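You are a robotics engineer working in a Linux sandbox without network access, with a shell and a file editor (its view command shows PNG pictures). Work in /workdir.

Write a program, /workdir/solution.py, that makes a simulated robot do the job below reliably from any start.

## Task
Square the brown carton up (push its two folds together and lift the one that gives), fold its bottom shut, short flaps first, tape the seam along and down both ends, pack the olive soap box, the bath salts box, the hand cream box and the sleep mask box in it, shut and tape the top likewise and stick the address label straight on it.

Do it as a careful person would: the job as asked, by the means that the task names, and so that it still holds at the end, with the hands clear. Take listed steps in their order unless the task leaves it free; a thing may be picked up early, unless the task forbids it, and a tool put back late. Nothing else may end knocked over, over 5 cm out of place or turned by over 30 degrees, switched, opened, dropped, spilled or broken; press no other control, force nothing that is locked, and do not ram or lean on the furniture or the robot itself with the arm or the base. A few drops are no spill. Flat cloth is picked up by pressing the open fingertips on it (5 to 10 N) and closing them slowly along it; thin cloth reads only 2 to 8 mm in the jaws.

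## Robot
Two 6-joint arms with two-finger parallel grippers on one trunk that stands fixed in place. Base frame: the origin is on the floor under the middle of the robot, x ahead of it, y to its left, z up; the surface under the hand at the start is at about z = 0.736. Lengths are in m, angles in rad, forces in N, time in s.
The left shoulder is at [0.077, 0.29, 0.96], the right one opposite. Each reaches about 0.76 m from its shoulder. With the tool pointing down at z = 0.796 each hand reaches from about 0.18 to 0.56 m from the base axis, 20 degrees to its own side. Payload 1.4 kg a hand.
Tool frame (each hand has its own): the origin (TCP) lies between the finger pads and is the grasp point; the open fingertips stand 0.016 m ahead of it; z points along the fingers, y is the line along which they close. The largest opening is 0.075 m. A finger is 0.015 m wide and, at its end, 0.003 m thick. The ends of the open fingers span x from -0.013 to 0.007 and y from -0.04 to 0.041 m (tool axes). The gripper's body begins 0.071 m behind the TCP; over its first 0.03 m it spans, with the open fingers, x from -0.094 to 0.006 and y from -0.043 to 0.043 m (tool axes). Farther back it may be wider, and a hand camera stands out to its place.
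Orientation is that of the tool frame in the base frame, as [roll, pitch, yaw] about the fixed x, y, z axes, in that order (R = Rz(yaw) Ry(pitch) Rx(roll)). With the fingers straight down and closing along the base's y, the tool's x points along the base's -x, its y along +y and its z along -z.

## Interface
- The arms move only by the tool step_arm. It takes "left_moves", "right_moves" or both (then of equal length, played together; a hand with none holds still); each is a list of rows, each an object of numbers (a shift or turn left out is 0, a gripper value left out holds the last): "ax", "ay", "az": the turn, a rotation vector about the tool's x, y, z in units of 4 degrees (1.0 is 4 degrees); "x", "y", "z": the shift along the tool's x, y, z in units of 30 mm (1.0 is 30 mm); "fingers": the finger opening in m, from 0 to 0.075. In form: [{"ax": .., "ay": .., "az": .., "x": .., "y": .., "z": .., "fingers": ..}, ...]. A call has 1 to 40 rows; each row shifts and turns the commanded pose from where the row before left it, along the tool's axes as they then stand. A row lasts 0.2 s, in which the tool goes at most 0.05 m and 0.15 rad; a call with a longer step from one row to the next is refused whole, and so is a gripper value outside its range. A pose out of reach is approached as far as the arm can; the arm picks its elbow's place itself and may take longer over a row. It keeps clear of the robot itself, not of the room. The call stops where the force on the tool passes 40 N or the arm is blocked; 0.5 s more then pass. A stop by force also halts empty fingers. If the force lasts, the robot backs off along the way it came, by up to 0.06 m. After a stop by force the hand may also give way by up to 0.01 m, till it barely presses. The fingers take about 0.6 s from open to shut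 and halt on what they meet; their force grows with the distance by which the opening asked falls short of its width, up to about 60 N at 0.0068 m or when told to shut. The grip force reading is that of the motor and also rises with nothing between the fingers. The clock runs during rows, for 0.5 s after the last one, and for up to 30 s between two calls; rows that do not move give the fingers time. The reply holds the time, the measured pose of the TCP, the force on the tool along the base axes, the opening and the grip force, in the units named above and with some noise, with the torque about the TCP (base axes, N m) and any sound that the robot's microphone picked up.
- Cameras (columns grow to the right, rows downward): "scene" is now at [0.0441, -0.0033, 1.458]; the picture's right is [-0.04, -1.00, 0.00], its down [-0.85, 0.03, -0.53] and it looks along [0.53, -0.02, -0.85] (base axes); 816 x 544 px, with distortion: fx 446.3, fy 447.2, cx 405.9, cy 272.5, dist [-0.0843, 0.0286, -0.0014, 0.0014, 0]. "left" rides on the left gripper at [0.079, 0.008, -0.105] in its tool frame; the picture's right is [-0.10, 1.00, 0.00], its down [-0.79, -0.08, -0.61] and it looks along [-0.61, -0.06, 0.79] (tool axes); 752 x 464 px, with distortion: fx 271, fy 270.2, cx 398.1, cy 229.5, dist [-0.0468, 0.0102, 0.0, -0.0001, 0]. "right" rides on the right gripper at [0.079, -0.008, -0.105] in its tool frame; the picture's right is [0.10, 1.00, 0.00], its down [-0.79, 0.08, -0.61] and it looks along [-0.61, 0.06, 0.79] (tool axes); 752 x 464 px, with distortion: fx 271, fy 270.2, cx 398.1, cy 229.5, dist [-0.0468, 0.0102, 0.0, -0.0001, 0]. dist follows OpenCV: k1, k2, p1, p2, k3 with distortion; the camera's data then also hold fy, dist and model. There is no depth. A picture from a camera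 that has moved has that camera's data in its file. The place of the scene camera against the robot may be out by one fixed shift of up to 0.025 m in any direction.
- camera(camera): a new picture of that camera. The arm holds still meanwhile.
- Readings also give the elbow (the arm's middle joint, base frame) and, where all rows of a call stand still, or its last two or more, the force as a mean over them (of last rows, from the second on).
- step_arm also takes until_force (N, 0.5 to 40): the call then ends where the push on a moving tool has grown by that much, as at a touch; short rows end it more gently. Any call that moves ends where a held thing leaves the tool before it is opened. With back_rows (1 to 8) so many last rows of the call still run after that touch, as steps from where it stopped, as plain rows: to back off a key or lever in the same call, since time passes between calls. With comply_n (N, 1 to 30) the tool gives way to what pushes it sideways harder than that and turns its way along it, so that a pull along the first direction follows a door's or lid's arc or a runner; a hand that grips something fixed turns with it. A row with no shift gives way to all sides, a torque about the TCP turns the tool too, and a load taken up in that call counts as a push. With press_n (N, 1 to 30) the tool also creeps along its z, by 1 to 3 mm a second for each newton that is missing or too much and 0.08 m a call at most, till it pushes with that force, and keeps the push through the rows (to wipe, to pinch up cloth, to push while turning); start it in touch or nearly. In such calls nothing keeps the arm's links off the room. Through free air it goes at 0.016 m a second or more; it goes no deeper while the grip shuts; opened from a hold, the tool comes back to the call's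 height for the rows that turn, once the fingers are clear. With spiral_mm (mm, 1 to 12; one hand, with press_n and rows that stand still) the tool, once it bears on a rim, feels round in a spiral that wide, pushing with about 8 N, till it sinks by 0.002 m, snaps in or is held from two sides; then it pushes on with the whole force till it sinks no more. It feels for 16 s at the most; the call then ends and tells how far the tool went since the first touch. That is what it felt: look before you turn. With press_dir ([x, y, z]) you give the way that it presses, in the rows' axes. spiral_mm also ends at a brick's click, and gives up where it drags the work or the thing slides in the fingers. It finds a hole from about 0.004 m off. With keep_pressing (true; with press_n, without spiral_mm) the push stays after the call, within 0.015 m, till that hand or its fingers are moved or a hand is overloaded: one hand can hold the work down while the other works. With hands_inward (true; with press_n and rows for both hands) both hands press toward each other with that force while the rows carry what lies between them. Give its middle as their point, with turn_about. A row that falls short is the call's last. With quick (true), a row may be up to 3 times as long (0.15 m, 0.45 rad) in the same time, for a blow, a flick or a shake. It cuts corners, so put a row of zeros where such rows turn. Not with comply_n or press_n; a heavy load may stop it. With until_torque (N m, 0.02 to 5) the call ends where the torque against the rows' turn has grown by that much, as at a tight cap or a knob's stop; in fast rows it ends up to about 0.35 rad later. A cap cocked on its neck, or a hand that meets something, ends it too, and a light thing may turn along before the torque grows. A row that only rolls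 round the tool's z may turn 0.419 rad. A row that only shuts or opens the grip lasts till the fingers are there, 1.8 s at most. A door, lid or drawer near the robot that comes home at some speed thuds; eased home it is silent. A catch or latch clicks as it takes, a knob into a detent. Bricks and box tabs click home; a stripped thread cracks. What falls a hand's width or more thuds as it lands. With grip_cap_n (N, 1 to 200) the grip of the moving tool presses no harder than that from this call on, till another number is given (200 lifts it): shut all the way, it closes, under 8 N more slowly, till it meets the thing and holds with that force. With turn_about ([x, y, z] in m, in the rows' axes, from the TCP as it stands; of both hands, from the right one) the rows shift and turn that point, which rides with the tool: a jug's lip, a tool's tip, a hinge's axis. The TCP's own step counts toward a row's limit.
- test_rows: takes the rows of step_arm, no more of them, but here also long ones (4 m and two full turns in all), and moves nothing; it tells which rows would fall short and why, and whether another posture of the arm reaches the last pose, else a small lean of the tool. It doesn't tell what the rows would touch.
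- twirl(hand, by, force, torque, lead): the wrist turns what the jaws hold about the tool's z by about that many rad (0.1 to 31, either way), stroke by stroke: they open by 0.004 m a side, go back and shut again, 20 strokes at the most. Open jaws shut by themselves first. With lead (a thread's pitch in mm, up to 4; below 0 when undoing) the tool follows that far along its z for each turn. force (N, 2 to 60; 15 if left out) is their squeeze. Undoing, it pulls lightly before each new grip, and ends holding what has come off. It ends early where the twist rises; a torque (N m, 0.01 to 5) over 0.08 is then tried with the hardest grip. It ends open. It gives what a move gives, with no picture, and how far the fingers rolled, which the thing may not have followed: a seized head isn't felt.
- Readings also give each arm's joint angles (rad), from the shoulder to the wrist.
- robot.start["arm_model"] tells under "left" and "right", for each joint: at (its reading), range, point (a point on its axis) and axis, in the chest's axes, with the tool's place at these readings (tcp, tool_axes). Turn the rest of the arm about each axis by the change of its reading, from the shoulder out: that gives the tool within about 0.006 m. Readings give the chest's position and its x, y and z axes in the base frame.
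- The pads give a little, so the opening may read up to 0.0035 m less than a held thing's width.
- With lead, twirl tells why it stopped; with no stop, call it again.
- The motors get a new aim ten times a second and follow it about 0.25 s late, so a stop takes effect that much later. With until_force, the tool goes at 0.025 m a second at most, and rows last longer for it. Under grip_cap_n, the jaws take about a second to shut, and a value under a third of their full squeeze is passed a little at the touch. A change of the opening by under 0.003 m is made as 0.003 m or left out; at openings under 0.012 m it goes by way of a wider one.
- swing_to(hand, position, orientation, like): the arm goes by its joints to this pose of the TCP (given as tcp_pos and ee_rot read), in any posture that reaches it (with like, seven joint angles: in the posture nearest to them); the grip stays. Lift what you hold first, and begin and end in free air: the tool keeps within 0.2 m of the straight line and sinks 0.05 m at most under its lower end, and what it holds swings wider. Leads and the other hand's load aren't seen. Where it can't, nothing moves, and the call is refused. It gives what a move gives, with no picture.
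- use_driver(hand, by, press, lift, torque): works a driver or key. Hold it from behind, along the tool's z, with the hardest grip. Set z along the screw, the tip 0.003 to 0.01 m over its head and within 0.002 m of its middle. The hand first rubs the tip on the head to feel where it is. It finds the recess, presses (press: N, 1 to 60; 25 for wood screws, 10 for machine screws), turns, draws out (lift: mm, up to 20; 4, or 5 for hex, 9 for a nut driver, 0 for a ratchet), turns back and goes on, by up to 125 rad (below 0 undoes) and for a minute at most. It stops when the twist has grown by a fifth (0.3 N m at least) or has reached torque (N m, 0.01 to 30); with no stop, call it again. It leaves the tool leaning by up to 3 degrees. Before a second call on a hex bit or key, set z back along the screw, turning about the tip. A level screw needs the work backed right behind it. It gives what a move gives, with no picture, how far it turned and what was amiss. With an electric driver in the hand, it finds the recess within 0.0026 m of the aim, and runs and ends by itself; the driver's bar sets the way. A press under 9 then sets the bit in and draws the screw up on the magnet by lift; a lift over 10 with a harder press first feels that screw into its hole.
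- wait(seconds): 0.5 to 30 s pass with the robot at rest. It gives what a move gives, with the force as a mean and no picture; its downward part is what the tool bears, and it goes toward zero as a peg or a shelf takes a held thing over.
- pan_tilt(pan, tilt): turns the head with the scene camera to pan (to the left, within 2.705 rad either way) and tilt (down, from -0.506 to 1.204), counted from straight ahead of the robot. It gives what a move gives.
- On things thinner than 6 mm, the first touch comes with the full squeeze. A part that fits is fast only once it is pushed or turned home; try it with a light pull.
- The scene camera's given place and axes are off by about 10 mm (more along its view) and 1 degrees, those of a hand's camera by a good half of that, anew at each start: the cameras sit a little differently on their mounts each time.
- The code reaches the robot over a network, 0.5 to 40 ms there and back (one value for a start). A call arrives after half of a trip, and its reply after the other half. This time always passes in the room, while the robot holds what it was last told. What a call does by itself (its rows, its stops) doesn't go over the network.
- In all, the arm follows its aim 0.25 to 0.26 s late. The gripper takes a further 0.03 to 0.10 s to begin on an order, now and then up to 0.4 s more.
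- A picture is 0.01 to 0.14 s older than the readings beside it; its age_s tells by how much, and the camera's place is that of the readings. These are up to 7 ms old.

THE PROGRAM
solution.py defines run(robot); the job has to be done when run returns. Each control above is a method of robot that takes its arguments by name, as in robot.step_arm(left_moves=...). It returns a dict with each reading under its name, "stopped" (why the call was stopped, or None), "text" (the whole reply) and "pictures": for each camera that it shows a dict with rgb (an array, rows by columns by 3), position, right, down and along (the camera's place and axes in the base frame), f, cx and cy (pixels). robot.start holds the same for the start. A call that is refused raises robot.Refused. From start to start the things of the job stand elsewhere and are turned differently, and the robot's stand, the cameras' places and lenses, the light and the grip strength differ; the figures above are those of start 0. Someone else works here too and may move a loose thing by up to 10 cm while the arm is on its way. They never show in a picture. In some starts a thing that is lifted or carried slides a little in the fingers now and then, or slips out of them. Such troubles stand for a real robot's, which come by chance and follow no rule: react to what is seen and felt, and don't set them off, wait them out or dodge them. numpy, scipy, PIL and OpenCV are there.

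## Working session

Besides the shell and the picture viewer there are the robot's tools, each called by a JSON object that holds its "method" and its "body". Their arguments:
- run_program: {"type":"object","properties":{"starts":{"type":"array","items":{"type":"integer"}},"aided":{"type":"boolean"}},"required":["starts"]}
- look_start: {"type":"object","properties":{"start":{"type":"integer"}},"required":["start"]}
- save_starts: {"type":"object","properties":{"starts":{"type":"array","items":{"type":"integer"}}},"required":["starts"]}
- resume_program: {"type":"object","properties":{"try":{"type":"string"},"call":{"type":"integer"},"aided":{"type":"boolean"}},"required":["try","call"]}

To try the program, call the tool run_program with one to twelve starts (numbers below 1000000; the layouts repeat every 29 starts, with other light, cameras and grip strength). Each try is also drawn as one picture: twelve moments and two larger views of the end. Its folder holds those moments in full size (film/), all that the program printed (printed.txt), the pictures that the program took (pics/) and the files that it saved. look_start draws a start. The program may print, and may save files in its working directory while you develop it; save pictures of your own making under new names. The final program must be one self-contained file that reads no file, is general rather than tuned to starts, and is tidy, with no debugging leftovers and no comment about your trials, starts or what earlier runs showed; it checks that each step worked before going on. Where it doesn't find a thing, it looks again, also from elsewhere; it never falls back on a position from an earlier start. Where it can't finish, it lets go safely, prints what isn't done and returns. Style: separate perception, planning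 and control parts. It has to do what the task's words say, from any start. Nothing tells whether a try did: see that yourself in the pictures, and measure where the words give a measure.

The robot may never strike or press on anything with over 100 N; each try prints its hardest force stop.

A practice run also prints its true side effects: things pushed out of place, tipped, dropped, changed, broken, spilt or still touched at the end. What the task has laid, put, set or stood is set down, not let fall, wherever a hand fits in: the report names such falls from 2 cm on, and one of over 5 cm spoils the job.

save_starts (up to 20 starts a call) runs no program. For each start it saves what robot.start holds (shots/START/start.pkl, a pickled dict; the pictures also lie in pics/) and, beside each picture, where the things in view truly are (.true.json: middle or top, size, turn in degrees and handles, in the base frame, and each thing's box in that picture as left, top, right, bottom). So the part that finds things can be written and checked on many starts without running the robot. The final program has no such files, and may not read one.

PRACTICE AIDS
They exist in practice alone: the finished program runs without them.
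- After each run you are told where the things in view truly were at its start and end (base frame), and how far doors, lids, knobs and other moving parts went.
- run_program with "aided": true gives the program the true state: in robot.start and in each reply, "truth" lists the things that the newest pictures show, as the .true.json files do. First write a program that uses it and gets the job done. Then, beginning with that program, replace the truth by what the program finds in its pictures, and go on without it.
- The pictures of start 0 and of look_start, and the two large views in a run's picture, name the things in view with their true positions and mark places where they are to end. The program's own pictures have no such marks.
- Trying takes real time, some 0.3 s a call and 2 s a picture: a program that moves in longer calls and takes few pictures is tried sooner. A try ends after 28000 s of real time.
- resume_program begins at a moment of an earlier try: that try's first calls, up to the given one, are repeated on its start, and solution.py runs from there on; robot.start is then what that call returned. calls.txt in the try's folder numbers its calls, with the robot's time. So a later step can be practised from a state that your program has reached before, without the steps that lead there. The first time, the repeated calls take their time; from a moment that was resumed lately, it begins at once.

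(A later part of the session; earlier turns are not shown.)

```bash
cd /workdir && cat src/80_job*
```

```text
# ======================================================================================
# The job
# ======================================================================================

ASIDE = {"left": (vec(0.18, 0.52, 1.0), tool(55, 10)), "right": (vec(0.17, -0.55, 1.0), tool(-60, 10))}
ROUGH_TABLE_HEIGHT = 0.736
ATTEMPTS = 6


class Bench:
    """What is known of the things on the table, and looking for them."""

    def __init__(self, rig, senses):
        self.rig, self.senses = rig, senses
        self.table = self.carton = self.gun = self.gun_home = self.label = self.label_hold = None
        self.goods, self.packed = {}, {}

    def things(self, *but):
        if self.carton is None:
            return []
        named = {name: [box] for name, box in self.goods.items()}
        named["carton"] = [self.carton.bounds()]
        named["gun"] = within_frame(self.gun, GUN_BOXES)
        named["label"] = within_frame(self.label, [FEEDER]) + [(self.label, LABEL_HALF)]
        return [box for name, boxes in named.items() if name not in but for box in boxes]

    def space(self, *but):
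        return Space(self.rig, self.table, self.things(*but))

    def rest(self):
        for hand in HANDS:
            go(self.rig, self.table, self.things("carton") + self.carton.panels(), hand, self.rig.arm[hand].joints(WATCH[hand]), 0.0)

    def tour(self, hand, *stops):
        """Views by a hand's camera from some lists of joint angles."""
        views = []
        for pending in stops:
            while pending:
                goal = pending.pop(int(np.abs(pending - self.rig.joints(hand)).sum(1).argmin()))
                with suppress(Unfinished):
                    go(self.rig, self.table, self.things(), hand, goal, margins=[0.05])
                    views.append(self.rig.look(hand))
        go(self.rig, self.table, self.things(), hand, self.rig.arm[hand].joints(ASIDE[hand]), margins=(0.05, 0.03))
        return views

    def survey(self):
        """Look at the table with all cameras, calibrate the robot on the flat carton, and find the things."""
        rig, senses = self.rig, self.senses
        for hand in HANDS:
            rig.anchor(hand)
        rig.sweep(fingers=dict.fromkeys(HANDS, OPEN), **{hand: [rig.arm[hand].joints(ASIDE[hand])] for hand in HANDS})
        rig.turn_head(-0.2, 1.0)
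        first = [Picture(rig.look(), plan_grid(0.01, ROUGH_TABLE_HEIGHT)[25:55, 50:130].reshape(-1, 3))]
        self.table = senses.table = Table(first[0], ROUGH_TABLE_HEIGHT)
        flat = found(find_flat_carton(first[0], self.table), "flat carton")
        self.table.carve(first, [(flat, FLAT_HALF + 0.008)])
        goods = [box[0][0] for box in (find_goods(name, first, self.table) for name in GOODS) if box]
        beside = {"left": np.median(goods or [flat[0] + 0.35 * Y], 0), "right": (find_gun(first, self.table) or shifted(flat, -0.3 * Y))[0]}
        views = [first[0].view]
        for hand in HANDS:
            space = Space(rig, self.table, [])
            views += self.tour(hand, space.viewpoints(hand, flat[0], 8), space.viewpoints(hand, beside[hand], 3, (0.3, 0.4)))
        views.append(rig.look())
        flat = senses.calibrate(views, flat)
        self.table = senses.table = Table(senses.picture(views[-1]), flat[0][2])
        pictures = [senses.picture(view) for view in views]
        senses.usual = {camera: np.median([picture.base for picture in pictures if picture.view.name == camera], 0) for camera in CAMERAS}
        self.goods = {name: found(find_goods(name, pictures, self.table), name) for name in GOODS}
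        self.gun = self.gun_home = found(find_gun(pictures, self.table), "tape gun")
        self.label = found(find_label(pictures, self.table), "label")
        self.carton = lying(flat, rad(2))
        self.table.carve(pictures, self.things() + [(self.label, LABEL_HALF + 0.03 * UP)] + within_frame(self.gun, [GUN_ROOM]))
        self.rest()

    def find(self, name, finder, *places):
        """What finder(pictures) gives; if that is nothing, the hands' cameras look at some places from elsewhere."""
        self.rest()
        pictures = self.senses.pictures()
        thing = finder(pictures)
        for hand in HANDS:
            if thing is None:
                views = self.tour(hand, *(self.space().viewpoints(hand, point, 2, (0.28, 0.42), 0.05) for point in places))
                pictures += map(self.senses.picture, views + [self.rig.look()])
                thing = finder(pictures)
                self.rest()
        return found(thing, name)

    def find_carton(self, expected):
        self.carton, guesses = expected, [expected] + ways_to_rest(expected, self.table.height)
        self.carton = self.find("carton", lambda pictures: find_carton(self.senses.sights(pictures), guesses, doubts_at_rest), expected.pose[0])

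    def find_gun(self, expected):
        self.gun = expected
        self.gun = self.find("tape gun", partial(find_gun, table=self.table), expected[0])

    def find_box(self, name, expected):
        """Find one of the goods that is not yet packed, on the table or in the carton; if it has moved, from close by."""
        self.goods[name] = known = expected, self.goods[name][1]

        def finder(pictures):
            close = len(pictures) > len(CAMERAS)
            box = find_goods(name, pictures, self.table, known, tumbled=close)
            self.goods[name] = box or known
            return box if close or box and apart(box[0], expected)[0] < 0.012 else None

        self.goods[name] = box = self.find(name, finder, expected[0], self.carton.pose[0])
        if self.carton.shut(LOWER) and (np.abs(local(self.carton.pose, box[0][0])) < (LONG / 2, SHORT / 2, 1.0)).all():
            self.packed[name] = within_frame(invert(self.carton.pose), [self.goods.pop(name)])[0]

    def find_all(self):
        """Find the things anew: any of them may have been moved."""
        self.find_carton(self.carton)
        untouched = self.gun is self.gun_home
        self.find_gun(self.gun)
        self.gun_home = self.gun if untouched else self.gun_home
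        for name, (pose, _) in list(self.goods.items()):
            self.find_box(name, pose)
        if not self.label_hold:
            self.label = self.find("label", partial(find_label, table=self.table), self.label[0])


def merit(plan, wanted):
    """0 for a plan with the room wanted, and less by what it lacks; what is to follow may have a little less."""
    return min(plan.ease(with_following=False) - wanted, 0) + min(plan.ease() - wanted + TIGHT, 0)


def both_ways(box):
    return [((box[0][0], box[0][1] @ rot_z(half)), box[1]) for half in (0, np.pi)]


class Job(Bench):
    """The steps of the job. Each goes on from how the things are, and raises Unfinished unless it sees that it is done."""

    attempt, hints = 0, ()

    # ---- Planning and making room

    def wanted_room(self):
        return TIGHT * (0.6 + self.attempt % 2)

    def plan(self, handled, *manoeuvres, attempts=2):
        return best_plan(self.space(*handled), manoeuvres, attempts, self.wanted_room(), self.hints)

    def perform(self, plan):
        if plan.ease(with_following=False) < -TIGHT * (1 + self.attempt / 2):
            raise Unfinished("the arms have no room for it")
        do, self.hints = Performance(self.rig, self.senses, plan), plan.chosen
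        try:
            return plan.manoeuvre(do)
        except Unfinished:
            do.let_go()
            raise

    def arrange(self, handled, *manoeuvres):
        """The plan for the first of some manoeuvres that has room enough, for which the goods and the gun are moved if need be."""
        loose, options = [name for name in ("gun", *self.goods) if name not in handled], []
        for manoeuvre, ignored in itertools.product(manoeuvres, ([], loose)[:1 + bool(loose)]):
            plan = self.plan(handled + ignored, manoeuvre, attempts=1 + min(self.attempt, 2))
            options.append((merit(plan, self.wanted_room()) - TIGHT / 2 * len(options), plan, ignored))
            if max(option[0] for option in options) >= -TIGHT / 2 * len(options):
                break
        _, plan, ignored = max(options, key=lambda option: option[0])

        def ease_with(boxes):
            return plan.within(Space(self.rig, self.table, plan.space.things + boxes)).ease() - min(plan.ease(), TIGHT)

        for name in ignored:
            if ease_with(within_frame(self.gun, GUN_BOXES) if name == "gun" else [self.goods[name]]) < -0.001:
                (self.lay_gun_ready if name == "gun" else partial(self.lay_box_aside, name))(
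                    lambda boxes: ease_with([(pose, half + 0.01) for pose, half in boxes]) > -0.001)
        return plan.within(self.space(*handled))

    def work_on_carton(self, manoeuvre, shift=None, *handled):
        """Perform a manoeuvre on the carton, after shifting that to a better place if need be."""
        for shifts in ([shift] * bool(shift), []):
            direct = partial(manoeuvre, carton=self.carton)
            plan = self.arrange(["carton", *handled], direct, *(partial(one, carton=self.carton, following=manoeuvre) for one in shifts))
            if plan.manoeuvre is direct:
                return self.perform(plan)
            self.find_carton(self.perform(plan))

    def move_gun(self, *goals):
        self.find_gun(self.perform(self.plan(["gun"], *(partial(move_gun, gun=self.gun, goal=goal) for goal in goals))))

    def ease_of_taking(self, gun):
        return Plan(self.space("gun", "carton"), lambda do: take_gun(do, gun, taping_grip(do))).ease()

    def lay_gun_ready(self, harmless=lambda boxes: True):
        """Lay the gun out of the way, and so that it can be taken for taping."""
        wish = vec(0.46, -0.58, self.gun[0][2]), rot_z(rad(40))
        places = self.space("gun").free_places(wish, (0.06, 0.06, 0.3), GUN_BALLS, GUN_FEET, 0.012)
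        places = (gun for gun in places if all(self.ease_of_taking(swung(gun, gun[0], yaw * UP)) > TIGHT for yaw in (-0.08, 0.08))
                  and harmless(within_frame(gun, GUN_BOXES)))
        self.move_gun(*itertools.islice(places, 5))

    def neighbours(self, name):
        return [box for other, box in self.goods.items() if other != name]

    def lay_box(self, name, wish, suits):
        """Lay one of the goods near a point, in a place for which suits(box) holds."""
        (middle, _), half = box = self.goods[name]
        places = self.space(name).free_places((vec(*wish, middle[2]), np.eye(3)), (0.08, 0.08, 2.0), filling(half, 0.012), CORNERS[::2] * half, 0.02)
        goals = itertools.islice((both_ways((pose, half)) for pose in places if any(map(suits, both_ways((pose, half))))), 4)
        self.find_box(name, self.perform(self.plan(["carton", *self.goods], *(
            partial(move_box, hand=hand, name=name, box=source, goal=goal, around=self.carton.panels() + self.neighbours(name))
            for pair in goals for hand in self.hands_for(middle) for source in both_ways(box) for goal, _ in pair), attempts=1)))

    def lay_box_aside(self, name, harmless):
        """Lay one of the goods out of the way, where it can easily be taken."""
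        space, around = self.space("carton", *self.goods), self.carton.panels() + self.neighbours(name)
        self.lay_box(name, (0.36, 0.25), lambda box: harmless([box]) and Plan(
            space, lambda do: pick_box(do, "left", name, box, box_grip(do, box[1], -30, -10, 20), around)).ease() > 0)

    def hands_for(self, point):
        """The hands that reach a point on the table with ease, or else the nearer one."""
        distances = {hand: norm((point - self.rig.arm[hand].shoulder)[:2]) for hand in HANDS}
        return [hand for hand in HANDS if distances[hand] < max(0.52, min(distances.values()) + 0.03)]

    # ---- The steps

    def square_up(self):
        if not self.carton.stands() and self.carton.angle < rad(17):
            self.find_carton(self.work_on_carton(partial(open_up, drop=(0.007, 0.008, 0.006)[self.attempt % 3]), shift_flat))
            if self.carton.angle < rad(17):
                raise Unfinished("it has stayed flat")
        if not self.carton.stands():
            self.find_carton(self.work_on_carton(stand_up))
        if not self.carton.stands():
            raise Unfinished("it does not stand")

    def fold(self):
        """Fold the upper flaps so far that they can be pressed shut."""
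        def folded(walls, degrees):
            return self.carton.flaps[UPPER, list(walls)].min() > rad(degrees) and abs(self.carton.angle - SQUARE) < rad(8)

        tallest = max((2 * half[2] for _, half in self.packed.values()), default=0.0)
        deepest = min(90 + deg(np.arcsin(min((2 * SHORT_HINGE - BOARD - tallest) / FLAP, 1.0))), DEEPEST)
        for manoeuvre, walls, degrees in ((tuck, [LEFT], 50), (fold, range(4), 28)):
            if not folded(walls, degrees):
                self.find_carton(self.work_on_carton(partial(manoeuvre, deepest=deepest), shift_open))
            if not folded(walls, degrees):
                raise Unfinished("the flaps have sprung back")

    def seal(self):
        if self.ease_of_taking(self.gun) < TIGHT / 2:
            self.lay_gun_ready()
        self.fold()
        self.find_carton(self.work_on_carton(partial(tape, gun=self.gun), shift_open, "gun"))
        shares = [share for share in tape_shares(self.senses.pictures(), self.carton) if share is not None]
        if not self.carton.shut(UPPER) or min(shares, default=0.0) < 0.7:
            raise Unfinished("the tape does not hold all the way")

    def turn_over(self):
        height, halves = self.table.height, [self.goods[name][1] for name in GOODS]
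        if self.carton.stands() and self.carton.shut(UPPER):
            self.find_carton(self.work_on_carton(partial(lay_down, height=height), shift_shut))
        if not self.carton.stands():
            self.find_carton(self.perform(self.plan(["carton"], *(
                partial(set_upright, carton=self.carton, height=height, following=partial(try_packing, halves=halves, hand=hand))
                for hand in HANDS), attempts=1)))
        if not (self.carton.stands() and self.carton.shut(LOWER)):
            raise Unfinished("it does not stand on its bottom")

    def pack(self, name):
        """Pack one of the goods; first the carton or the box is moved, if no hand can both take it and put it in."""
        def packing(hand, box):
            return partial(pack, carton=self.carton, hand=hand, name=name, box=box, packed=packed, loose=self.neighbours(name))

        packed, handled = list(self.packed.values()), ["carton", *self.goods]
        for moves_left in (2, 1, 0) * (name in self.goods):
            box = self.goods[name]
            trials = [partial(try_packing, halves=[box[1]], hand=hand, packed=packed) for hand in HANDS]
            trial = self.plan(["carton"], *(partial(one, carton=self.carton) for one in trials))
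            taker, enough, self.hints = trial.manoeuvre.keywords["hand"], min(trial.ease(), TIGHT) - 0.002, trial.chosen
            plan = self.plan(handled, *(packing(hand, one) for hand in self.hands_for(box[0][0]) for one in both_ways(box)), attempts=1)
            if plan.ease() > max(enough, 0) or not moves_left:
                self.packed[name] = self.perform(plan)
                del self.goods[name]
                return self.find_carton(self.carton)
            if trial.ease() > 0 or moves_left == 1:
                space = self.space(*handled)
                self.lay_box(name, (0.38, 0.2 if taker == "left" else -0.02), lambda box: taker in self.hands_for(box[0][0])
                             and Plan(space, packing(taker, box), trial.chosen).ease() > enough)
            else:
                self.find_carton(self.perform(self.plan(["carton"], *(partial(shift_open, carton=self.carton, following=one) for one in trials))))

    def stick_label(self):
        if not self.label_hold:
            self.label_hold = self.work_on_carton(partial(take_label, label=self.label), shift_shut, "label")
        if self.rig.load["left"].source:
            self.work_on_carton(partial(lay_label, hold=self.label_hold))
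        self.find_carton(self.carton)
        goal = compose(self.carton.pose, LABEL_SPOT)
        label = self.find("label on the carton", partial(fit_label, guess=goal, spread=(0.015, 0.015, 0.0005, 0.1)), goal[0])
        self.work_on_carton(partial(smooth_label, label=label))
        self.rest()
        if apart(label, goal)[1] > rad(8):
            print("The label is not straight.")

    def return_gun(self):
        self.move_gun(self.gun_home)
        near(self.gun, self.gun_home, "tape gun")

    def steps(self):
        return [("finding the things", self.survey), ("squaring the carton up", self.square_up),
                ("shutting and taping the bottom", self.seal), ("turning the carton over", self.turn_over),
                *(("packing the " + name, partial(self.pack, name)) for name in GOODS),
                ("shutting and taping the top", self.seal), ("sticking the label on", self.stick_label),
                ("putting the tape gun back", self.return_gun)]

    def carry_out(self, name, step):
        """Try a step until it is done; gives whether it is."""
        for self.attempt in range(ATTEMPTS):
            try:
                if self.attempt and self.carton:
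                    self.find_all()
                step()
                return True
            except Unfinished as trouble:
                print("Trouble with %s: %s." % (name, trouble))
        return False


def run(robot):
    rig = Rig(robot)
    job = Job(rig, Senses(rig))
    undone = list(itertools.dropwhile(lambda step: job.carry_out(*step), job.steps()))
    if len(undone) > 1 and job.gun is not job.gun_home and job.carry_out(*undone[-1]):
        undone.pop()
    print("Not done: %s." % ", ".join(name for name, _ in undone) if undone else "All done.")
```

```bash
cd /workdir && cat src/60_moves.py | head -340
```

```text
# ======================================================================================
# Planning: the manoeuvres
# ======================================================================================
# In this part the angles of hands, flaps and the gun are in degrees, and forces in N.

FLAT_BALLS = filling(FLAT_HALF + 0.002, 0.025)
CARTON_BALLS, HANGING_BALLS = filling((0.122, 0.092, 0.0), 0.03), filling((0.15, 0.085, LONG_HINGE + FLAP), 0.03)
FEET = CORNERS[::2] * (0.1, 0.07, 0.0)


def slanting(frame, along, across=0.0, roll=0.0):
    """The tool rotation that points down, leaning toward a frame's x and y; unrolled, it closes along that y."""
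    return frame[1] @ rot_x(rad(across)) @ tool(0, along, roll)


def touching(frame, point, R, force=(0.0, 0.0, 0.0), at=TIP):
    """The tool pose that brings the fingertips to a point of a frame, and pushes with a force in its axes."""
    return pushing(holding(place(frame, point), R, at), frame[1] @ force)


def spot(do, height, *yaws):
    """A level pose between the arms, for the carton."""
    return vec(do.choose(0.3, 0.42, 0.62), do.choose(-0.32, -0.16, 0.0), height), rot_z(rad(do.choose(*yaws)))


def load_of(grip, balls, weight, centre=(0.0, 0.0, 0.0), point=None):
    """The load of a hand whose pose is `grip` in the frame of the thing that it holds."""
    return Load(np.column_stack([local(grip, balls[:, :3]), balls[:, 3]]), weight, local(grip, centre), TIP if point is None else local(grip, point))


def slide(do, carton, box, way):
    """Slide the carton through some poses under two fingertips on its top. Its box is given as pose and top corner."""
    pose, (length, width, height) = box
    points = {hand: vec(-SIDE[hand] * do.choose(0.2, 0.65, 0.85) * length, do.choose(-0.7, 0.0, 0.7) * width, height) for hand in HANDS}
    R = {hand: tool(do.choose(-110, -15 - 45 * SIDE[hand], 80), do.choose(0, 20, 50), do.choose(-90, 0, 90)) for hand in HANDS}

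    def tips(pose, lift, force, before=None):
        do.among([(pose, box[1])])
        drag = {hand: 0.4 * level(place(pose, points[hand]) - place(before, points[hand]) + 1e-6) if before else 0 * UP for hand in HANDS}
        return {hand: pushing(touching(pose, points[hand] + lift * UP, R[hand]), force * (drag[hand] - UP)) for hand in HANDS}

    do.mind(*(0.05 * (R[hand][2, 0] + 0.4 * abs(R[hand][2, 1]) + 0.25) for hand in HANDS))   # the tips' camera side is slippery
    do.travel(0.0, **tips(pose, 0.025, 0))
    do.see("carton", carton)
    for force in (0, 4):
        do.move(0.012, **tips(pose, 0, force))
    for before, pose in zip([pose] + way, way):
        do.move(0.012, **tips(before, 0, 4, blend(before, pose, -0.1)))
        do.move(0.012, **tips(pose, 0, 4, before))
    for lift in (0, 0.03):
        do.move(0.012, **tips(pose, lift, 0))


# ---- Squaring the carton up

def shift_flat(do, carton, following):
    """Slide the flat carton to where a manoeuvre can follow."""
    flat = flat_of(carton)
    goal = spot(do, flat[0][2], -120, -90, -60)
    bulge = vec(do.choose(-0.1, 0.0, 0.1), do.choose(-0.1, 0.0, 0.1), 0.0)
    way = [shifted(blend(flat, goal, t)[:2], 4 * t * (1 - t) * bulge) for t in np.linspace(0, 1, 6)[1:]]
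    for pose in way:
        do.fit_in(pose, FLAT_BALLS, FEET * 0.6)
    slide(do, carton, (flat, FLAT_HALF * (1, 1, 1.6)), way)
    do.ahead(following, carton.moved(flat, goal))
    return carton.moved(flat, goal)


def open_up(do, carton, drop):
    """Push the flat carton's folds together and lift the right one until the walls stand; gives it as it then lies.

    It gives only if the pushes meet the seams of its folds. So the left fingertips stand on the table, and the right hand
    leans and rests its idle finger on the carton, with the other one lower by `drop`."""
    flat, across = flat_of(carton), {hand: do.choose(-10, 0, 35) for hand in HANDS}
    leans = {"left": [13, 13] + [do.choose(23, 26, 32)] * 2 + [32],
             "right": [deg(drop / 0.022 / np.cos(rad(across["right"])))] + [do.choose(18, 20, 30)] * 4}
    opening, offset = {"left": 0.0, "right": 0.022}, dict.fromkeys(HANDS, np.zeros(3))

    def tip(hand, x, z=0.001, force=(0, 0, 0), angle=0.0):
        R = slanting(flat, SIDE[hand] * np.interp(angle, (0, 7, 9, 40, 75), leans[hand]), across[hand], -90)
        return shifted(touching(flat, (x, 0.0, z), R, force, TIP - opening[hand] / 2 * Y), offset[hand])

    def lift(angle, radius, force):
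        x, _, z = vec((LONG - SHORT) / 2, 0.0, BOARD) + rot_y(-rad(angle)) @ (radius, 0.0, -0.008 * angle / 88)
        push = -force * unit((x + FLAT_HALF[0], 0.0, z - BOARD))
        do.among(lying(flat, rad(angle)).panels()[LEFT::4] if angle > 70 else [])
        do.move(0.008, left=tip("left", -0.192, force=(-push[0], 0, -2.5 - force / 15), angle=angle), right=tip("right", x, z, push, angle))
        return x, z

    def slack():
        lags = do.see("lags", dict.fromkeys(HANDS, np.zeros(3)))
        return (lags["right"] - lags["left"]) @ flat[1][:, 0]

    do.among([(above(flat, BOARD), vec(*FLAT_HALF[:2], BOARD))])
    do.fit_in(flat, np.zeros((1, 4)), [(-0.225, -0.02, 0.0), (0.19, -0.02, 0.0)])
    do.travel(opening["left"], left=tip("left", -0.2, 0.045))
    do.travel(0.034, right=tip("right", 0.19, 0.04))
    flat = flat_of(do.see("carton", carton))
    do.move(0.015, settle=HANDS, left=tip("left", -0.2, 0.025), right=tip("right", 0.19, 0.02))
    do.move(0.006, left=tip("left", -0.2, force=(0, 0, -3)), right=tip("right", 0.19, BOARD, (0, 0, -3.5)))
    do.grip(right=opening["right"])
    offset = do.see("lags", offset)
    offset = {**offset, "right": offset["right"] + flat[1][:, 0] * ((offset["left"] - offset["right"]) @ flat[1][:, 0])}
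    flat = shifted(flat, -0.008 * flat[1][:, 0])
    do.move(0.004, left=tip("left", -0.192, force=(0, 0, -3)), right=tip("right", 0.189, BOARD, (-2, 0, -3)))
    do.move(0.004, left=tip("left", -0.192, force=(10, 0, -4)), right=tip("right", 0.19, BOARD, (-10, 0, -4.5)))
    lift(3, SHORT, 10)
    lift(7, SHORT, 10)
    before = slack()
    for stage in ((9, SHORT, 22), (15, SHORT, 22), (28, SHORT, 10)):
        lift(*stage)
    if slack() > before + 0.005:
        lift(2, SHORT, 10)
        do.move(0.008, left=[tip("left", -0.192), tip("left", -0.21, 0.045)], right=[tip("right", 0.19, BOARD), tip("right", 0.2, 0.04)])
        return lying(flat, carton.angle)
    for stage in ((40, 0.159, 4), (60, 0.158, 3), (75, 0.15, 2), (90, 0.148, 1.5)):
        x, z = lift(*stage)
    do.among([])
    do.move(0.012, right=[tip("right", x + 0.02, z + 0.02, angle=90), tip("right", x + 0.125, z + 0.02, angle=90)])
    do.move(0.02, left=[tip("left", -0.205, 0.02, angle=90), tip("left", -0.215, 0.1, angle=90)])
    carton = lying(flat, rad(26))
    do.ahead(lift_and_shear, carton, {hand: flap_grip(do, hand) for hand in HANDS})
    return carton


def flap_grip(do, hand):
    """A hand's pose in the frame of the short flap that it holds by the free edge."""
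    along = do.choose(-0.045, -0.03, 0.03) if hand == "left" else do.choose(-0.035, 0.0, 0.03)
    return vec(along, 0.0, FLAP - 0.022), tool(0, do.choose(-30, 0, 30), 180 * (hand == "left"))


def lift_and_shear(do, carton, grips):
    """Lift the lying carton by its short flaps, and shear it past square so that it will stay nearly square."""
    own = grips["left"][0], rot_x(rad(do.choose(64, 73, 78)) - carton.angle) @ grips["left"][1]
    outward = carton.pose[1][:, 2]
    do.among(carton.panels())
    do.travel(0.05, left=shifted(compose(carton.flap(LEFT), own), 0.025 * outward + 0.005 * UP))
    carton = do.see("carton", carton)
    first = compose(carton.flap(LEFT), own)
    do.among(carton.panels(but=[LEFT]))
    do.move(0.015, settle=["left"], left=first)
    do.grip(left=0.028)
    do.among([])
    do.move(0.01, {"left": 0.0}, left=shifted(first, 0.04 * UP - 0.005 * outward))
    do.take("left", BOARD, Load(weight=0.5))

    middle = vec(do.choose(0.4, 0.46, 0.52), do.choose(-0.12, 0.0, 0.08), carton.wall(NEAR)[0][2] + do.choose(0.24, 0.27, 0.34))
    aloft = middle, rot_z(rad(do.choose(-20, 0, 20))) @ rot_y(-rad(do.choose(40, 55, 65))) @ rot_z(-SQUARE)
    held = Carton(aloft, rad(do.choose(38, 50, 65))).flap(LEFT)
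    hanging = Carton(aloft, rad(62)).folded([LEFT], -17)
    lifted = compose(above(first, 0.22), invert(grips["left"]))
    for t in (0.6, 1.0):
        hanging = hanging.moved(hanging.flap(LEFT), blend(lifted, held, t))
        do.fit_in(hanging.pose, HANGING_BALLS)
    do.move(0.02, settle=["left"], left=[above(first, 0.22), compose(held, grips["left"])])
    hanging = do.see("hanging", hanging)

    second = compose(hanging.flap(RIGHT), grips["right"])
    do.among(hanging.panels())
    do.travel(0.06, right=backed(second, 0.055))
    do.move(0.015, settle=["right"], right=second)
    do.take("right", BOARD)
    do.among([])
    for angle, hold in ((70, 0), (100, 0), (134, 10), (82, 0)):
        carton = Carton(aloft, rad(angle))
        do.move(0.015, hold=hold, **{hand: compose(carton.flap(END_WALL[hand]), grips[hand]) for hand in HANDS})
    return carton


def stand_up(do, carton):
    """Square the lying carton up in the air, and stand it on its lower flaps."""
    grips, height = {hand: flap_grip(do, hand) for hand in HANDS}, carton.wall(NEAR)[0][2] - BOARD / 2
    aloft = lift_and_shear(do, carton, grips)
    carton = Carton(spot(do, height + LONG_HINGE + FLAP, -110, -88, -65), aloft.angle)
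    do.fit_in(carton.pose, CARTON_BALLS, FEET)
    do.fit_in(blend(aloft.pose, above(carton.pose, 0.07), 0.6), HANGING_BALLS)
    carried, down = (compose(carton.flap(RIGHT, UPPER, rad(angle)), grips["right"]) for angle in (-12, -4))
    do.bear("right", Load(weight=0.5, source=down))
    do.release("left", 0.04)
    do.move(0.02, left=backed(compose(aloft.flap(LEFT), grips["left"]), 0.06))
    do.among(aloft.panels())
    do.rest("left")
    do.among([])
    do.move(0.02, settle=["right"], right=[above(carried, 0.07), above(carried, 0.025)])
    do.move(0.008, right=[carried, pushing(down, -1.5 * UP)])
    do.release("right", 0.03)
    do.move(0.02, right=backed(down, 0.06))
    do.ahead(tuck, carton, DEEPEST)
    return carton


# ---- Folding

DEEPEST = 135       # a flap that is bent in so far stays nearly level


def on_flap(carton, hand, angle, along, R, force):
    """The pose in which a hand pushes its short flap shut with its fingertips."""
    return touching(carton.flap(END_WALL[hand], UPPER, rad(angle)), (along, -BOARD / 2, 0.055), R, force * Y)


def bearing(pose, other):
    """A hand's pose in which it holds the carton against the push of the other one."""
    return pushing(pose, -push_of(other) * (1, 1, 0))


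def tuck(do, carton, deepest):
    """Hold the right flap and bend the left one in between the long ones, which also keeps the carton square."""
    grip = vec(do.choose(-0.03, 0.0, 0.02), 0.0, FLAP - 0.022), tool(0, do.choose(-30, 0, 35))
    leans, across = (do.choose(25, 32, 50), 24), (do.choose(0, 25, 40), do.choose(0, 20, 40))
    along, deepest = do.choose(0.0, 0.015, 0.035), min(deepest, 120)

    def tip(angle, force):
        R = slanting(carton.pose, *(np.interp(angle, (70, 120), ends) for ends in (leans, across)), -90)
        return on_flap(carton, "left", angle, along, R, force)

    do.among(carton.panels())
    do.travel(0.04, right=backed(compose(carton.flap(RIGHT), grip), 0.055))
    do.travel(0.0, left=tip(deg(carton.flaps[UPPER, LEFT]) - 30, 0))
    carton = do.see("carton", carton)
    do.among(carton.panels(but=ENDS))
    do.move(0.015, right=compose(carton.flap(RIGHT), grip))
    do.take("right", BOARD)
    first = deg(carton.flaps[UPPER, LEFT])
    do.move(0.01, left=tip(first, 0))
    for angles, force in (([first + 5], 1), ([first + 25], 3), (np.linspace(first + 40, deepest, 5), 4)):
        held, tips = compose(carton.flap(RIGHT), grip), [tip(angle, force) for angle in angles]
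        do.move(0.008, hold=len(tips), left=tips, right=[bearing(held, pose) for pose in tips])
        carton = Carton(carton.pose, SQUARE, carton.flaps)
        do.among(carton.panels(but=ENDS))
    do.move(0.015, left=[tip(angle, 0) for angle in (95, 70, 40)], right=held)
    do.release("right", 0.03)
    do.move(0.02, right=backed(held, 0.055))
    do.ahead(fold_flaps, carton.folded([LEFT], 70), DEEPEST)
    return carton.folded([LEFT], 70)


def long_flap_grip(carton, hand, tilt, angle, force=0.0):
    """The pose in which a hand holds its long flap by the corner at its own end of the carton."""
    grip = vec(-0.1, 0.0, 0.07), tool(0, 90 - tilt, 90 - 90 * SIDE[hand])
    return pushing(compose(carton.flap(SIDE_WALL[hand], UPPER, rad(angle)), grip), -force * UP)


def fold_flaps(do, carton, deepest):
    """Fold the right flap and then the long ones. The left hand ends holding the near flap, which stands half open."""
    tilt = {"left": do.choose(10, 25, 45), "right": do.choose(25, 45, 65)}
    first = deg(carton.flaps[UPPER])

    def grip(hand, angle=None, force=0.0):
        return long_flap_grip(carton, hand, tilt[hand], deg(carton.flaps[UPPER, SIDE_WALL[hand]]) if angle is None else angle, force)

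    def approach(hand, twist):
        R = grip(hand, deg(carton.flaps[UPPER, SIDE_WALL[hand]]) + twist)[1]
        do.among(carton.panels())
        do.travel(0.04, **{hand: (backed(grip(hand), 0.05)[0], R)})
        return R

    def seize(hand, R):
        do.among(carton.panels(but=ENDS + (SIDE_WALL[hand],)))
        do.move(0.015, **{hand: (grip(hand)[0], R)})
        do.take(hand, BOARD)

    def bend(hand):
        do.move(0.02, **{hand: [grip(hand, angle, 2) for angle in np.linspace(first[SIDE_WALL[hand]] + 10, 45, 3)]})

    R = approach("left", do.choose(-5, 0, 5))
    carton = do.see("carton", carton)
    seize("left", R)
    if first[RIGHT] < 60:
        leans, across, along = (do.choose(43, 50, 60), do.choose(28, 35, 55)), do.choose(-15, 0, 30), do.choose(-0.03, -0.02, 0.02)

        def tip(angle, force):
            return on_flap(carton, "right", angle, along, slanting(carton.pose, -np.interp(angle, (20, 70), leans), across, 180), force)

        do.among(carton.panels(but=[NEAR]))
        do.travel(0.0, right=tip(first[RIGHT] - 22, 0))
        do.among(carton.panels(but=ENDS + (NEAR,)))
        for tips in ([tip(first[RIGHT], 0), tip(first[RIGHT] + 20, 3), tip(first[RIGHT] + 42, 4)],
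                     [tip(angle, 4) for angle in np.linspace(first[RIGHT] + 55, deepest, 4)]):
            do.move(0.01, hold=len(tips), right=tips, left=[bearing(grip("left"), pose) for pose in tips])
        do.move(0.02, right=[tip(angle, 0) for angle in np.linspace(deepest - 15, 40, 4)], left=grip("left"))
        carton = carton.folded([RIGHT], 78)
    if first[NEAR] < 25:
        press = partial(touching, R=slanting(carton.pose, -do.choose(22, 30, 38), do.choose(-10, 0, 25)))
        do.among(carton.panels())
        do.travel(0.0, right=press(carton.pose, (-0.05, 0.03, SHORT_HINGE + 0.05)))
        do.among(carton.panels(but=ENDS + (NEAR,)))
        do.move(0.012, right=press(carton.pose, (-0.05, 0.03, SHORT_HINGE - 0.02), force=-3 * UP))
        bend("left")
        do.move(0.02, right=press(carton.pose, (-0.02, 0.035, SHORT_HINGE + 0.1)))
    carton = carton.folded([NEAR], 45)
    R = approach("right", do.choose(0, 15, 25))
    carton = do.see("carton", carton)
    seize("right", R)
    bend("right")
    do.among([])
    do.move(0.02, hold=8, **{hand: [grip(hand, angle, 3) for angle in (62, 80)] for hand in HANDS})
    do.move(0.02, **{hand: [grip(hand, angle) for angle in (62, 42)] for hand in HANDS})
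    do.release("right", 0.03)
    do.move(0.02, right=backed(grip("right", 42), 0.06))
    return carton.folded(SIDES, 42), tilt["left"]


def draw(do, carton, tilt, following):
    """Draw the carton by its near flap, which the left hand holds, to where a manoeuvre can follow."""
    do.among([])
    goal = spot(do, carton.pose[0][2], -80, -55, -30)
    way = [carton.at(blend(carton.pose, goal, t)[:2]) for t in np.linspace(0, 1, 4)]
    for carton in way[1:]:
        do.fit_in(carton.pose, CARTON_BALLS, FEET)
    grips = [long_flap_grip(carton, "left", tilt, 42) for carton in way]
    do.move(0.015, left=[above(grip, 0.004) for grip in grips] + grips[-1:])
    do.release("left", 0.03)
    do.move(0.02, left=backed(grips[-1], 0.05))
    do.ahead(following, carton)
    return carton


def fold(do, carton, deepest):
    carton, tilt = fold_flaps(do, carton, deepest)
    do.among(carton.panels())
    do.rest("right")
    return draw(do, carton, tilt, lambda do, carton: run_tape(do, carton, taping_grip(do)))


# ---- Taping

def gun_load(grip):
    return load_of(grip, GUN_BALLS, GUN_WEIGHT, GUN_CENTRE, ROLLER)


def take_gun(do, gun, grip, around=()):
    do.among(within_frame(gun, GUN_BOXES) + list(around))
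    do.travel(0.06, right=above(compose(gun, grip), 0.07))
    gun = do.see("gun", gun)
    do.among(within_frame(gun, GUN_BOXES) + list(around))
    do.move(0.015, settle=["right"], right=[above(compose(gun, grip), 0.06), compose(gun, grip)])
    do.take("right", 2 * HANDLE[1][1], gun_load(grip))
```

```bash
cd /workdir && sed -n 341,665p src/60_moves.py
```

```text
    do.among(around)
    return gun


def lay_gun(do, gun, grip, around=()):
    do.move(0.012, right=compose(gun, grip))
    do.release("right", 0.035)
    do.among(within_frame(gun, GUN_BOXES) + list(around))
    do.move(0.025, right=above(compose(gun, grip), 0.07))


def move_gun(do, gun, goal):
    """Lay the gun in another pose near by."""
    grip = vec(-0.075, HANDLE[0][0][1], -0.003), tool(0, do.choose(-5, 5, 40))
    gun, lift = take_gun(do, gun, grip), do.choose(0.01, 0.015, 0.1)
    do.move(0.012, right=[above(compose(blend(gun, goal, t), grip), lift) for t in (0.0, 0.5, 1.0)])
    lay_gun(do, goal, grip)
    return goal


def taping_grip(do):
    """The right hand's pose on the gun for taping; the wrist reaches it only if the gun lies well turned to the left."""
    return vec(-0.06, HANDLE[0][0][1], -0.003), tool(180, do.choose(-15, 0, 8))


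def tape(do, carton, gun):
    grip = taping_grip(do)
    gun = take_gun(do, gun, grip, carton.panels())
    do.move(0.025, right=above(compose(gun, grip), 0.08))
    carton, grip = run_tape(do, carton, grip)
    do.travel(right=above(compose(gun, grip), 0.05))
    lay_gun(do, gun, grip, carton.panels())
    return carton


def run_tape(do, carton, grip):
    """Press the long flaps shut and tape up the right end, along the seam and down the left end, where the blade cuts."""
    wall, top = END + 0.0125, TOP + 0.0125

    def roller(x, z, elevation, force=(0.0, 0.0, 0.0)):
        pose = holding((x, 0.0, z), rot_y(rad(elevation)) @ rot_x(SQUARE), ROLLER)
        return pushing(compose(compose(carton.pose, pose), grip), carton.pose[1] @ force)

    def roll(*where, **left):
        do.move(0.008, steer=["right"], right=roller(*where), **left)

    rising, falling = do.choose(100, 108, 114), do.choose(34, 40, 43)
    do.among(carton.panels())
    do.bear("right", gun_load(grip))
    do.travel(right=roller(wall + 0.035, 0.01, rising))
    grip = do.see("gun_grip", grip)
    do.bear("right", gun_load(grip))

    press = partial(touching, carton.pose, R=slanting(carton.pose, do.choose(35, 45, 60)))
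    do.travel(OPEN, left=press((-0.075, 0.0, TOP + 0.08)))
    do.see("carton", carton)
    do.among(carton.panels(but=ENDS + SIDES))
    shut = carton.shut(UPPER)
    do.move(0.012, left=press((-0.075, 0.0, TOP + (0.0 if shut else 0.04)), force=(0, 0, 0 if shut else -5)))
    do.move(0.012, {"left": 0.035}, left=press((-0.075, 0.0, TOP), force=(0, 0, -12)))
    carton = do.see("carton", carton.folded(ENDS + SIDES, 90))
    do.among(carton.panels())

    do.move(0.015, settle=["right"], right=roller(wall + 0.012, -0.003, rising))
    roll(wall, -0.003, rising, -5 * X, left=press((-0.075, 0.0, TOP), force=(3, 0, -12)))
    roll(wall, 0.022, rising, -5 * X)
    roll(wall, 0.042, rising, -4 * X)
    roll(wall, top + 0.004, 104, left=press((-0.075, 0.0, TOP), force=(0, 0, -12)))
    roll(0.097, top + 0.004, 100)
    roll(0.097, top, 98, -7 * UP)
    roll(0.06, top, 90, -7 * UP)

    do.move(0.025, left=press((-0.115, 0.0, TOP + 0.05)))
    R = carton.pose[1] @ tool(do.choose(-90, -35, 20), do.choose(20, 50, 62), do.choose(-100, -25, 50))
    steady = partial(touching, carton.pose, (do.choose(-0.09, -0.06, 0.05), do.choose(0.05, 0.06, 0.066), TOP), R)
    do.travel(0.0, left=above(backed(steady(), 0.03), 0.01))
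    for x in (0.02, -0.03, -0.07):
        roll(x, top, 80 + 200 * x, -7 * UP)
    do.move(0.012, left=[steady(), steady((0, 0, -12))])
    roll(-0.102, top, 62, -6 * UP)
    roll(-0.104, top + 0.002, 62)
    roll(-wall - 0.006, top + 0.002, 55)
    roll(-wall - 0.006, 0.04, falling)
    for z, elevation in ((0.04, falling), (0.018, falling), (-0.003, falling), (-0.003, 52), (-0.003, 58)):
        roll(-wall, z, elevation, 4.5 * X, left=steady((-3, 0, -12)))
    roll(-wall - 0.03, -0.003, 56, left=steady((0, 0, -10)))
    do.move(0.02, left=[steady(), above(backed(steady(), 0.03), 0.01)])
    do.rest("left")
    return carton, grip


# ---- Carrying the carton

def carry(do, carton, way, spins):
    """Pinch the carton's end walls between the closed fingertips, and lead the point between them through level or rolled poses."""
    R = {hand: slanting((None, np.eye(3)), SIDE[hand] * do.choose(35, 50, 66), do.choose(*spins), do.choose(-105, -90, -75)) for hand in HANDS}

    def tips(pose, gap, force, down=0.0):
        return {hand: touching(pose, -SIDE[hand] * (END + gap) * X, pose[1] @ R[hand], SIDE[hand] * force * X - down * pose[1][2]) for hand in HANDS}

    do.among(carton.panels())
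    do.travel(0.0, **tips(way[0], 0.025, 0))
    do.see("carton", carton)
    do.move(0.01, **tips(way[0], 0, 0))
    do.move(0.01, **tips(way[0], 0, 11))
    do.among([])
    for pose in way[1:-1]:
        do.move(0.015, **tips(pose, 0, 11, -0.5))
    for gap, force, down in ((0, 11, 1.5), (0, 0, 0), (0.025, 0, 0)):
        do.move(0.01, **tips(way[-1], gap, force, down))


def roll_over(do, carton, height, lifts):
    """Roll the carton a quarter turn away from the robot, at these heights over the table."""
    start = place(carton.pose, -0.012 * UP), rot_z(heading(carton.pose[1][:, 0]))
    goal = spot(do, height, -115, -88, -60)
    way = [compose(blend((vec(*start[0][:2], height), start[1]), goal, t), (lift * UP, rot_x(-rad(angle))))
           for t, angle, lift in zip((0.4, 1, 1, 1), (10, 45, 80, 88), lifts)]
    carry(do, carton, [start] + way, (35, 65, 95))
    carton = carton.moved(start, compose(goal, (lifts[-1] * UP, rot_x(-SQUARE))))
    do.fit_in(above(goal, 0.03), CARTON_BALLS, FEET)
    do.fit_in((place(carton.pose, -0.045 * UP), goal[1]), CARTON_BALLS, [(0.0, 0.05, 0.0)])
    return carton


def lay_down(do, carton, height):
    carton = roll_over(do, carton, height, (0.15, 0.155, 0.11, 0.084))
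    do.ahead(roll_over, carton, height, (0.11, 0.118, 0.09, 0.0645))
    return carton


def set_upright(do, carton, height, following):
    carton = roll_over(do, carton, height, (0.11, 0.118, 0.09, 0.0645)).inverted()
    do.ahead(following, carton)
    return carton


def shift_shut(do, carton, following):
    """Slide the carton, whose upper end is shut, to where a manoeuvre can follow."""
    goal = spot(do, carton.pose[0][2], -115, -80, -35)
    way = [blend(carton.pose, goal, t)[:2] for t in (1 / 3, 2 / 3, 1)]
    for pose in way:
        do.fit_in(pose, CARTON_BALLS, FEET)
    slide(do, carton, (carton.pose, vec(END, SHORT / 2 + BOARD, TOP)), way)
    do.ahead(following, carton.at(goal))
    return carton.at(goal)


def shift_open(do, carton, following):
    """Carry the open carton to where a manoeuvre can follow."""
    start = above(carton.pose, 0.01)
    goal = spot(do, start[0][2], -115, -80, -35)
    way = [blend(start, goal, t)[:2] for t in np.linspace(0, 1, 4)]
    carry(do, carton, [start] + [above(pose, 0.01) for pose in way] + [goal], (-10, 30, 80))
    for pose in way[1:]:
        do.fit_in(above(pose, -0.01), CARTON_BALLS, FEET)
    carton = carton.at(above(goal, -0.01))
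    do.ahead(following, carton)
    return carton


# ---- Packing

QUARTERS = ((-1, 1), (1, 1), (-1, -1), (1, -1))
GENTLE = 14


def box_grip(do, half, *leans):
    """A hand's pose on one of the goods, which it holds across its width."""
    return holding((do.choose(-1, 0, 1) * (half[0] - 0.016), 0.0, max(half[2] - 0.024, 0.006 - half[2])), tool(0, do.choose(*leans)))


def pick_box(do, hand, name, box, grip, around):
    """Take one of the goods. The fingers may come at it askew and nudge its neighbours, and draw it out sideways."""
    (pose, half), opening = box, min(2 * box[1][1] + 0.024, OPEN)
    askew = compose((do.choose(-0.5, 0.0, 0.5) * (opening / 2 - half[1]) * Y, rot_x(rad(do.choose(-12, 0, 12)))), grip)
    aside = vec(do.choose(-0.05, 0.0, 0.05), do.choose(-0.05, 0.0, 0.05), 0.0)

    def at(shift, height):
        return compose(pose, shifted(askew, shift + height * UP))

    do.among([box] + around)
    do.travel(opening, **{hand: at(aside * X, 0.06)})
    pose = do.see("box", pose, name, half, hand)
    do.among([(pose, half)] + around)
    do.mind(2 * box_gaps(stacked(around), place(at(0, 0), TIP + np.outer((-1, 1), opening / 2 * Y))).min() - 0.006)
    do.move(0.02, settle=[hand], **{hand: at(0.8 * aside * X, 0.04)})
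    do.move(0.012, **{hand: at(0, 0)})
    do.take(hand, 2 * half[1], load_of(grip, filling(half, 0.012), 1.0), GENTLE)
    do.among(around)
    do.move(0.02, **{hand: [at(0.8 * aside, 0.018), at(aside, 0.05)]})


def put_box(do, hand, box, grip, entry, around, look=lambda: None):
    """Bring a box down from a height to its place, and let go of it. It may come down on an edge, and rock flat."""
    tilt = rad(do.choose(-26, 0, 26))
    pose = compose(box[0], compose(((0.003 + abs(tilt) * box[1][1]) * UP, rot_x(tilt)), grip))
    over = (pose[0] + (do.choose(-0.04, 0.0, 0.04), do.choose(-0.04, 0.0, 0.04), entry),
            turn(rad([do.choose(-25, 0, 25), do.choose(-25, 0, 25), 0.0])) @ pose[1])
    way = [(pose[0] + (over[0] - pose[0]) * (t * t, t * t, t), blend(pose, over, t * t)[1]) for t in (1.0, 0.75, 0.5, 0.3, 0.15)]
    do.among(around)
    do.travel(**{hand: over})
    look()
    try:
        do.move(0.015, settle=[hand], **{hand: way[1:3]})
        do.move(0.01, **{hand: way[3:] + [pose]})
        do.release(hand, 0.009)
    finally:
        do.withdraw(hand, way[::-1])


def put_in(do, hand, half, grip, carton, packed, loose=()):
    """Set a box down in the next quarter of the carton; it and those packed before are given in the carton's frame.

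    The far row goes close to its wall, and gives way up to that when the fingers bring the near row."""
    quarter = QUARTERS[len(packed)]
    x = half[0] + do.choose(0.003, 0.008, 0.015)
    y = SHORT / 2 - half[1] - do.choose(0.007, 0.009, 0.012) if quarter[1] > 0 else do.choose(-0.04, -0.025, -0.005)
    box = (vec(quarter[0] * x, y, half[2] - SHORT_HINGE + BOARD / 2), rot_z(np.pi * (quarter[0] > 0))), half
    walls = [(compose(pose, (-0.034 * Y, np.eye(3))), size + (0.0, 0.03, 0.0)) for pose, size in carton.panels()[:8]]
    do.mind(1.0, *(box_gaps(stacked([other]), corners((box[0], half + 0.002 * Y))).min() for other in packed))

    def look():
        do.see("carton", carton)
        do.among(walls + within_frame(carton.pose, [(shifted(pose, 0.008 * Y * (pose[0][1] > 0)), size) for pose, size in packed]))

    put_box(do, hand, within_frame(carton.pose, [box])[0], grip, 0.19, carton.panels() + list(loose), look)
    return box


def try_packing(do, carton, halves, hand, packed=()):
    """A rehearsal of packing boxes of these half sizes."""
    for half in halves:
        do.take(hand, 2 * half[1])
        packed = [*packed, put_in(do, hand, half, box_grip(do, half, -30, -10, 20), carton, packed)]


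def pack(do, carton, hand, name, box, packed, loose):
    grip = box_grip(do, box[1], -30, -10, 20)
    pick_box(do, hand, name, box, grip, carton.panels() + loose)
    return put_in(do, hand, box[1], grip, carton, packed, loose)


def move_box(do, hand, name, box, goal, around):
    grip = box_grip(do, box[1], -40, 0, 45)
    pick_box(do, hand, name, box, grip, around)
    put_box(do, hand, (goal, box[1]), grip, 0.06, around)
    return goal


# ---- Labelling

LABEL_SPOT = vec(0.0, -0.037, TOP), np.eye(3)
LABEL_LOAD = Load(np.array([(0.0, 0.0, 0.075, 0.05)]))


def pinch(label, hold, x, z, pitch):
    """The left hand's pose at the label's free end; `hold` is its turn and its offset across the label."""
    return compose(label, holding((x, hold[1], z), tool(hold[0], pitch, 90)))


def take_label(do, carton, label):
    """Peel the label off its feeder by its free end; gives the hold on it."""
    hold, pitch = (do.choose(-25, 0, 25), do.choose(-0.015, 0.0, 0.015)), do.choose(52, 65, 75)
    do.among(carton.panels() + within_frame(label, [FEEDER]))
    do.travel(0.036, left=pinch(label, hold, -0.075, 0.002, pitch))
    at = partial(pinch, do.see("label", label), hold, pitch=pitch)
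    do.move(0.012, settle=["left"], left=[at(-0.07, -0.003), at(-0.039, -0.003)])
    do.take("left", 0.0)
    do.move(0.008, left=[at(-0.044, 0.017), at(-0.059, 0.057)])
    do.move(0.015, left=at(-0.099, 0.137))
    do.bear("left", LABEL_LOAD)
    do.ahead(lay_label, carton, hold)
    return hold


def dabs(label, lean, *places):
    """The right hand's poses as it dabs the label down at some places along it."""
    R = slanting(label, -lean, 0, 180)
    return [touching(label, (x, 0.0, z), R, -force * UP) for x in places for z, force in ((0.014, 0), (0, 0), (0, 7), (0.014, 0))]


def lay_label(do, carton, hold):
    """Lay the label on the near half of the top and dab its far end down."""
    pitch, lean = do.choose(52, 60, 66), do.choose(5, 25, 45)

    def goal():
        return compose(carton.pose, LABEL_SPOT)

    def at(*points):
        return [pinch(goal(), hold, x, z, pitch) for x, z in points]

    do.among(carton.panels())
    do.bear("left", LABEL_LOAD)
    do.travel(0.045, right=above(dabs(goal(), lean, 0.12)[0], 0.035))
    do.travel(left=at((-0.013, 0.11))[0])
    carton = do.see("carton", carton)
    do.bear("left", Load())
    do.move(0.01, left=at((-0.013, 0.062), (-0.029, 0.04), (-0.038, 0.012)))
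    do.move(0.015, right=dabs(goal(), lean, 0.04, 0.015)[:-1])
    do.release("left", 0.014)
    do.move(0.01, left=at((-0.075, 0.018), (-0.13, 0.06)))
    do.move(0.015, right=above(dabs(goal(), lean, 0.015)[0], 0.03))


def smooth_label(do, carton, label):
    way = dabs(label, do.choose(5, 25, 45), 0.045, 0.022, 0.0, -0.022, -0.045)
    do.among(carton.panels())
    do.travel(0.045, right=above(way[0], 0.02))
    do.see("carton", carton)
    do.move(0.015, right=way + [above(way[-1], 0.02)])


# ---- Getting clear after a trouble

def back_off(do, hand, pose, work):
    """Lift a hand from where it is."""
    back = backed(pose, do.choose(0.0, 0.04, 0.06))
    do.among(work)
    do.move(0.015, **{hand: [back, above(back, do.choose(0.0, 0.05, 0.06))]})


def put_back(do, hand, source):
    do.travel(**{hand: above(source, 0.06)})
    do.move(0.012, **{hand: above(source, 0.002)})
```

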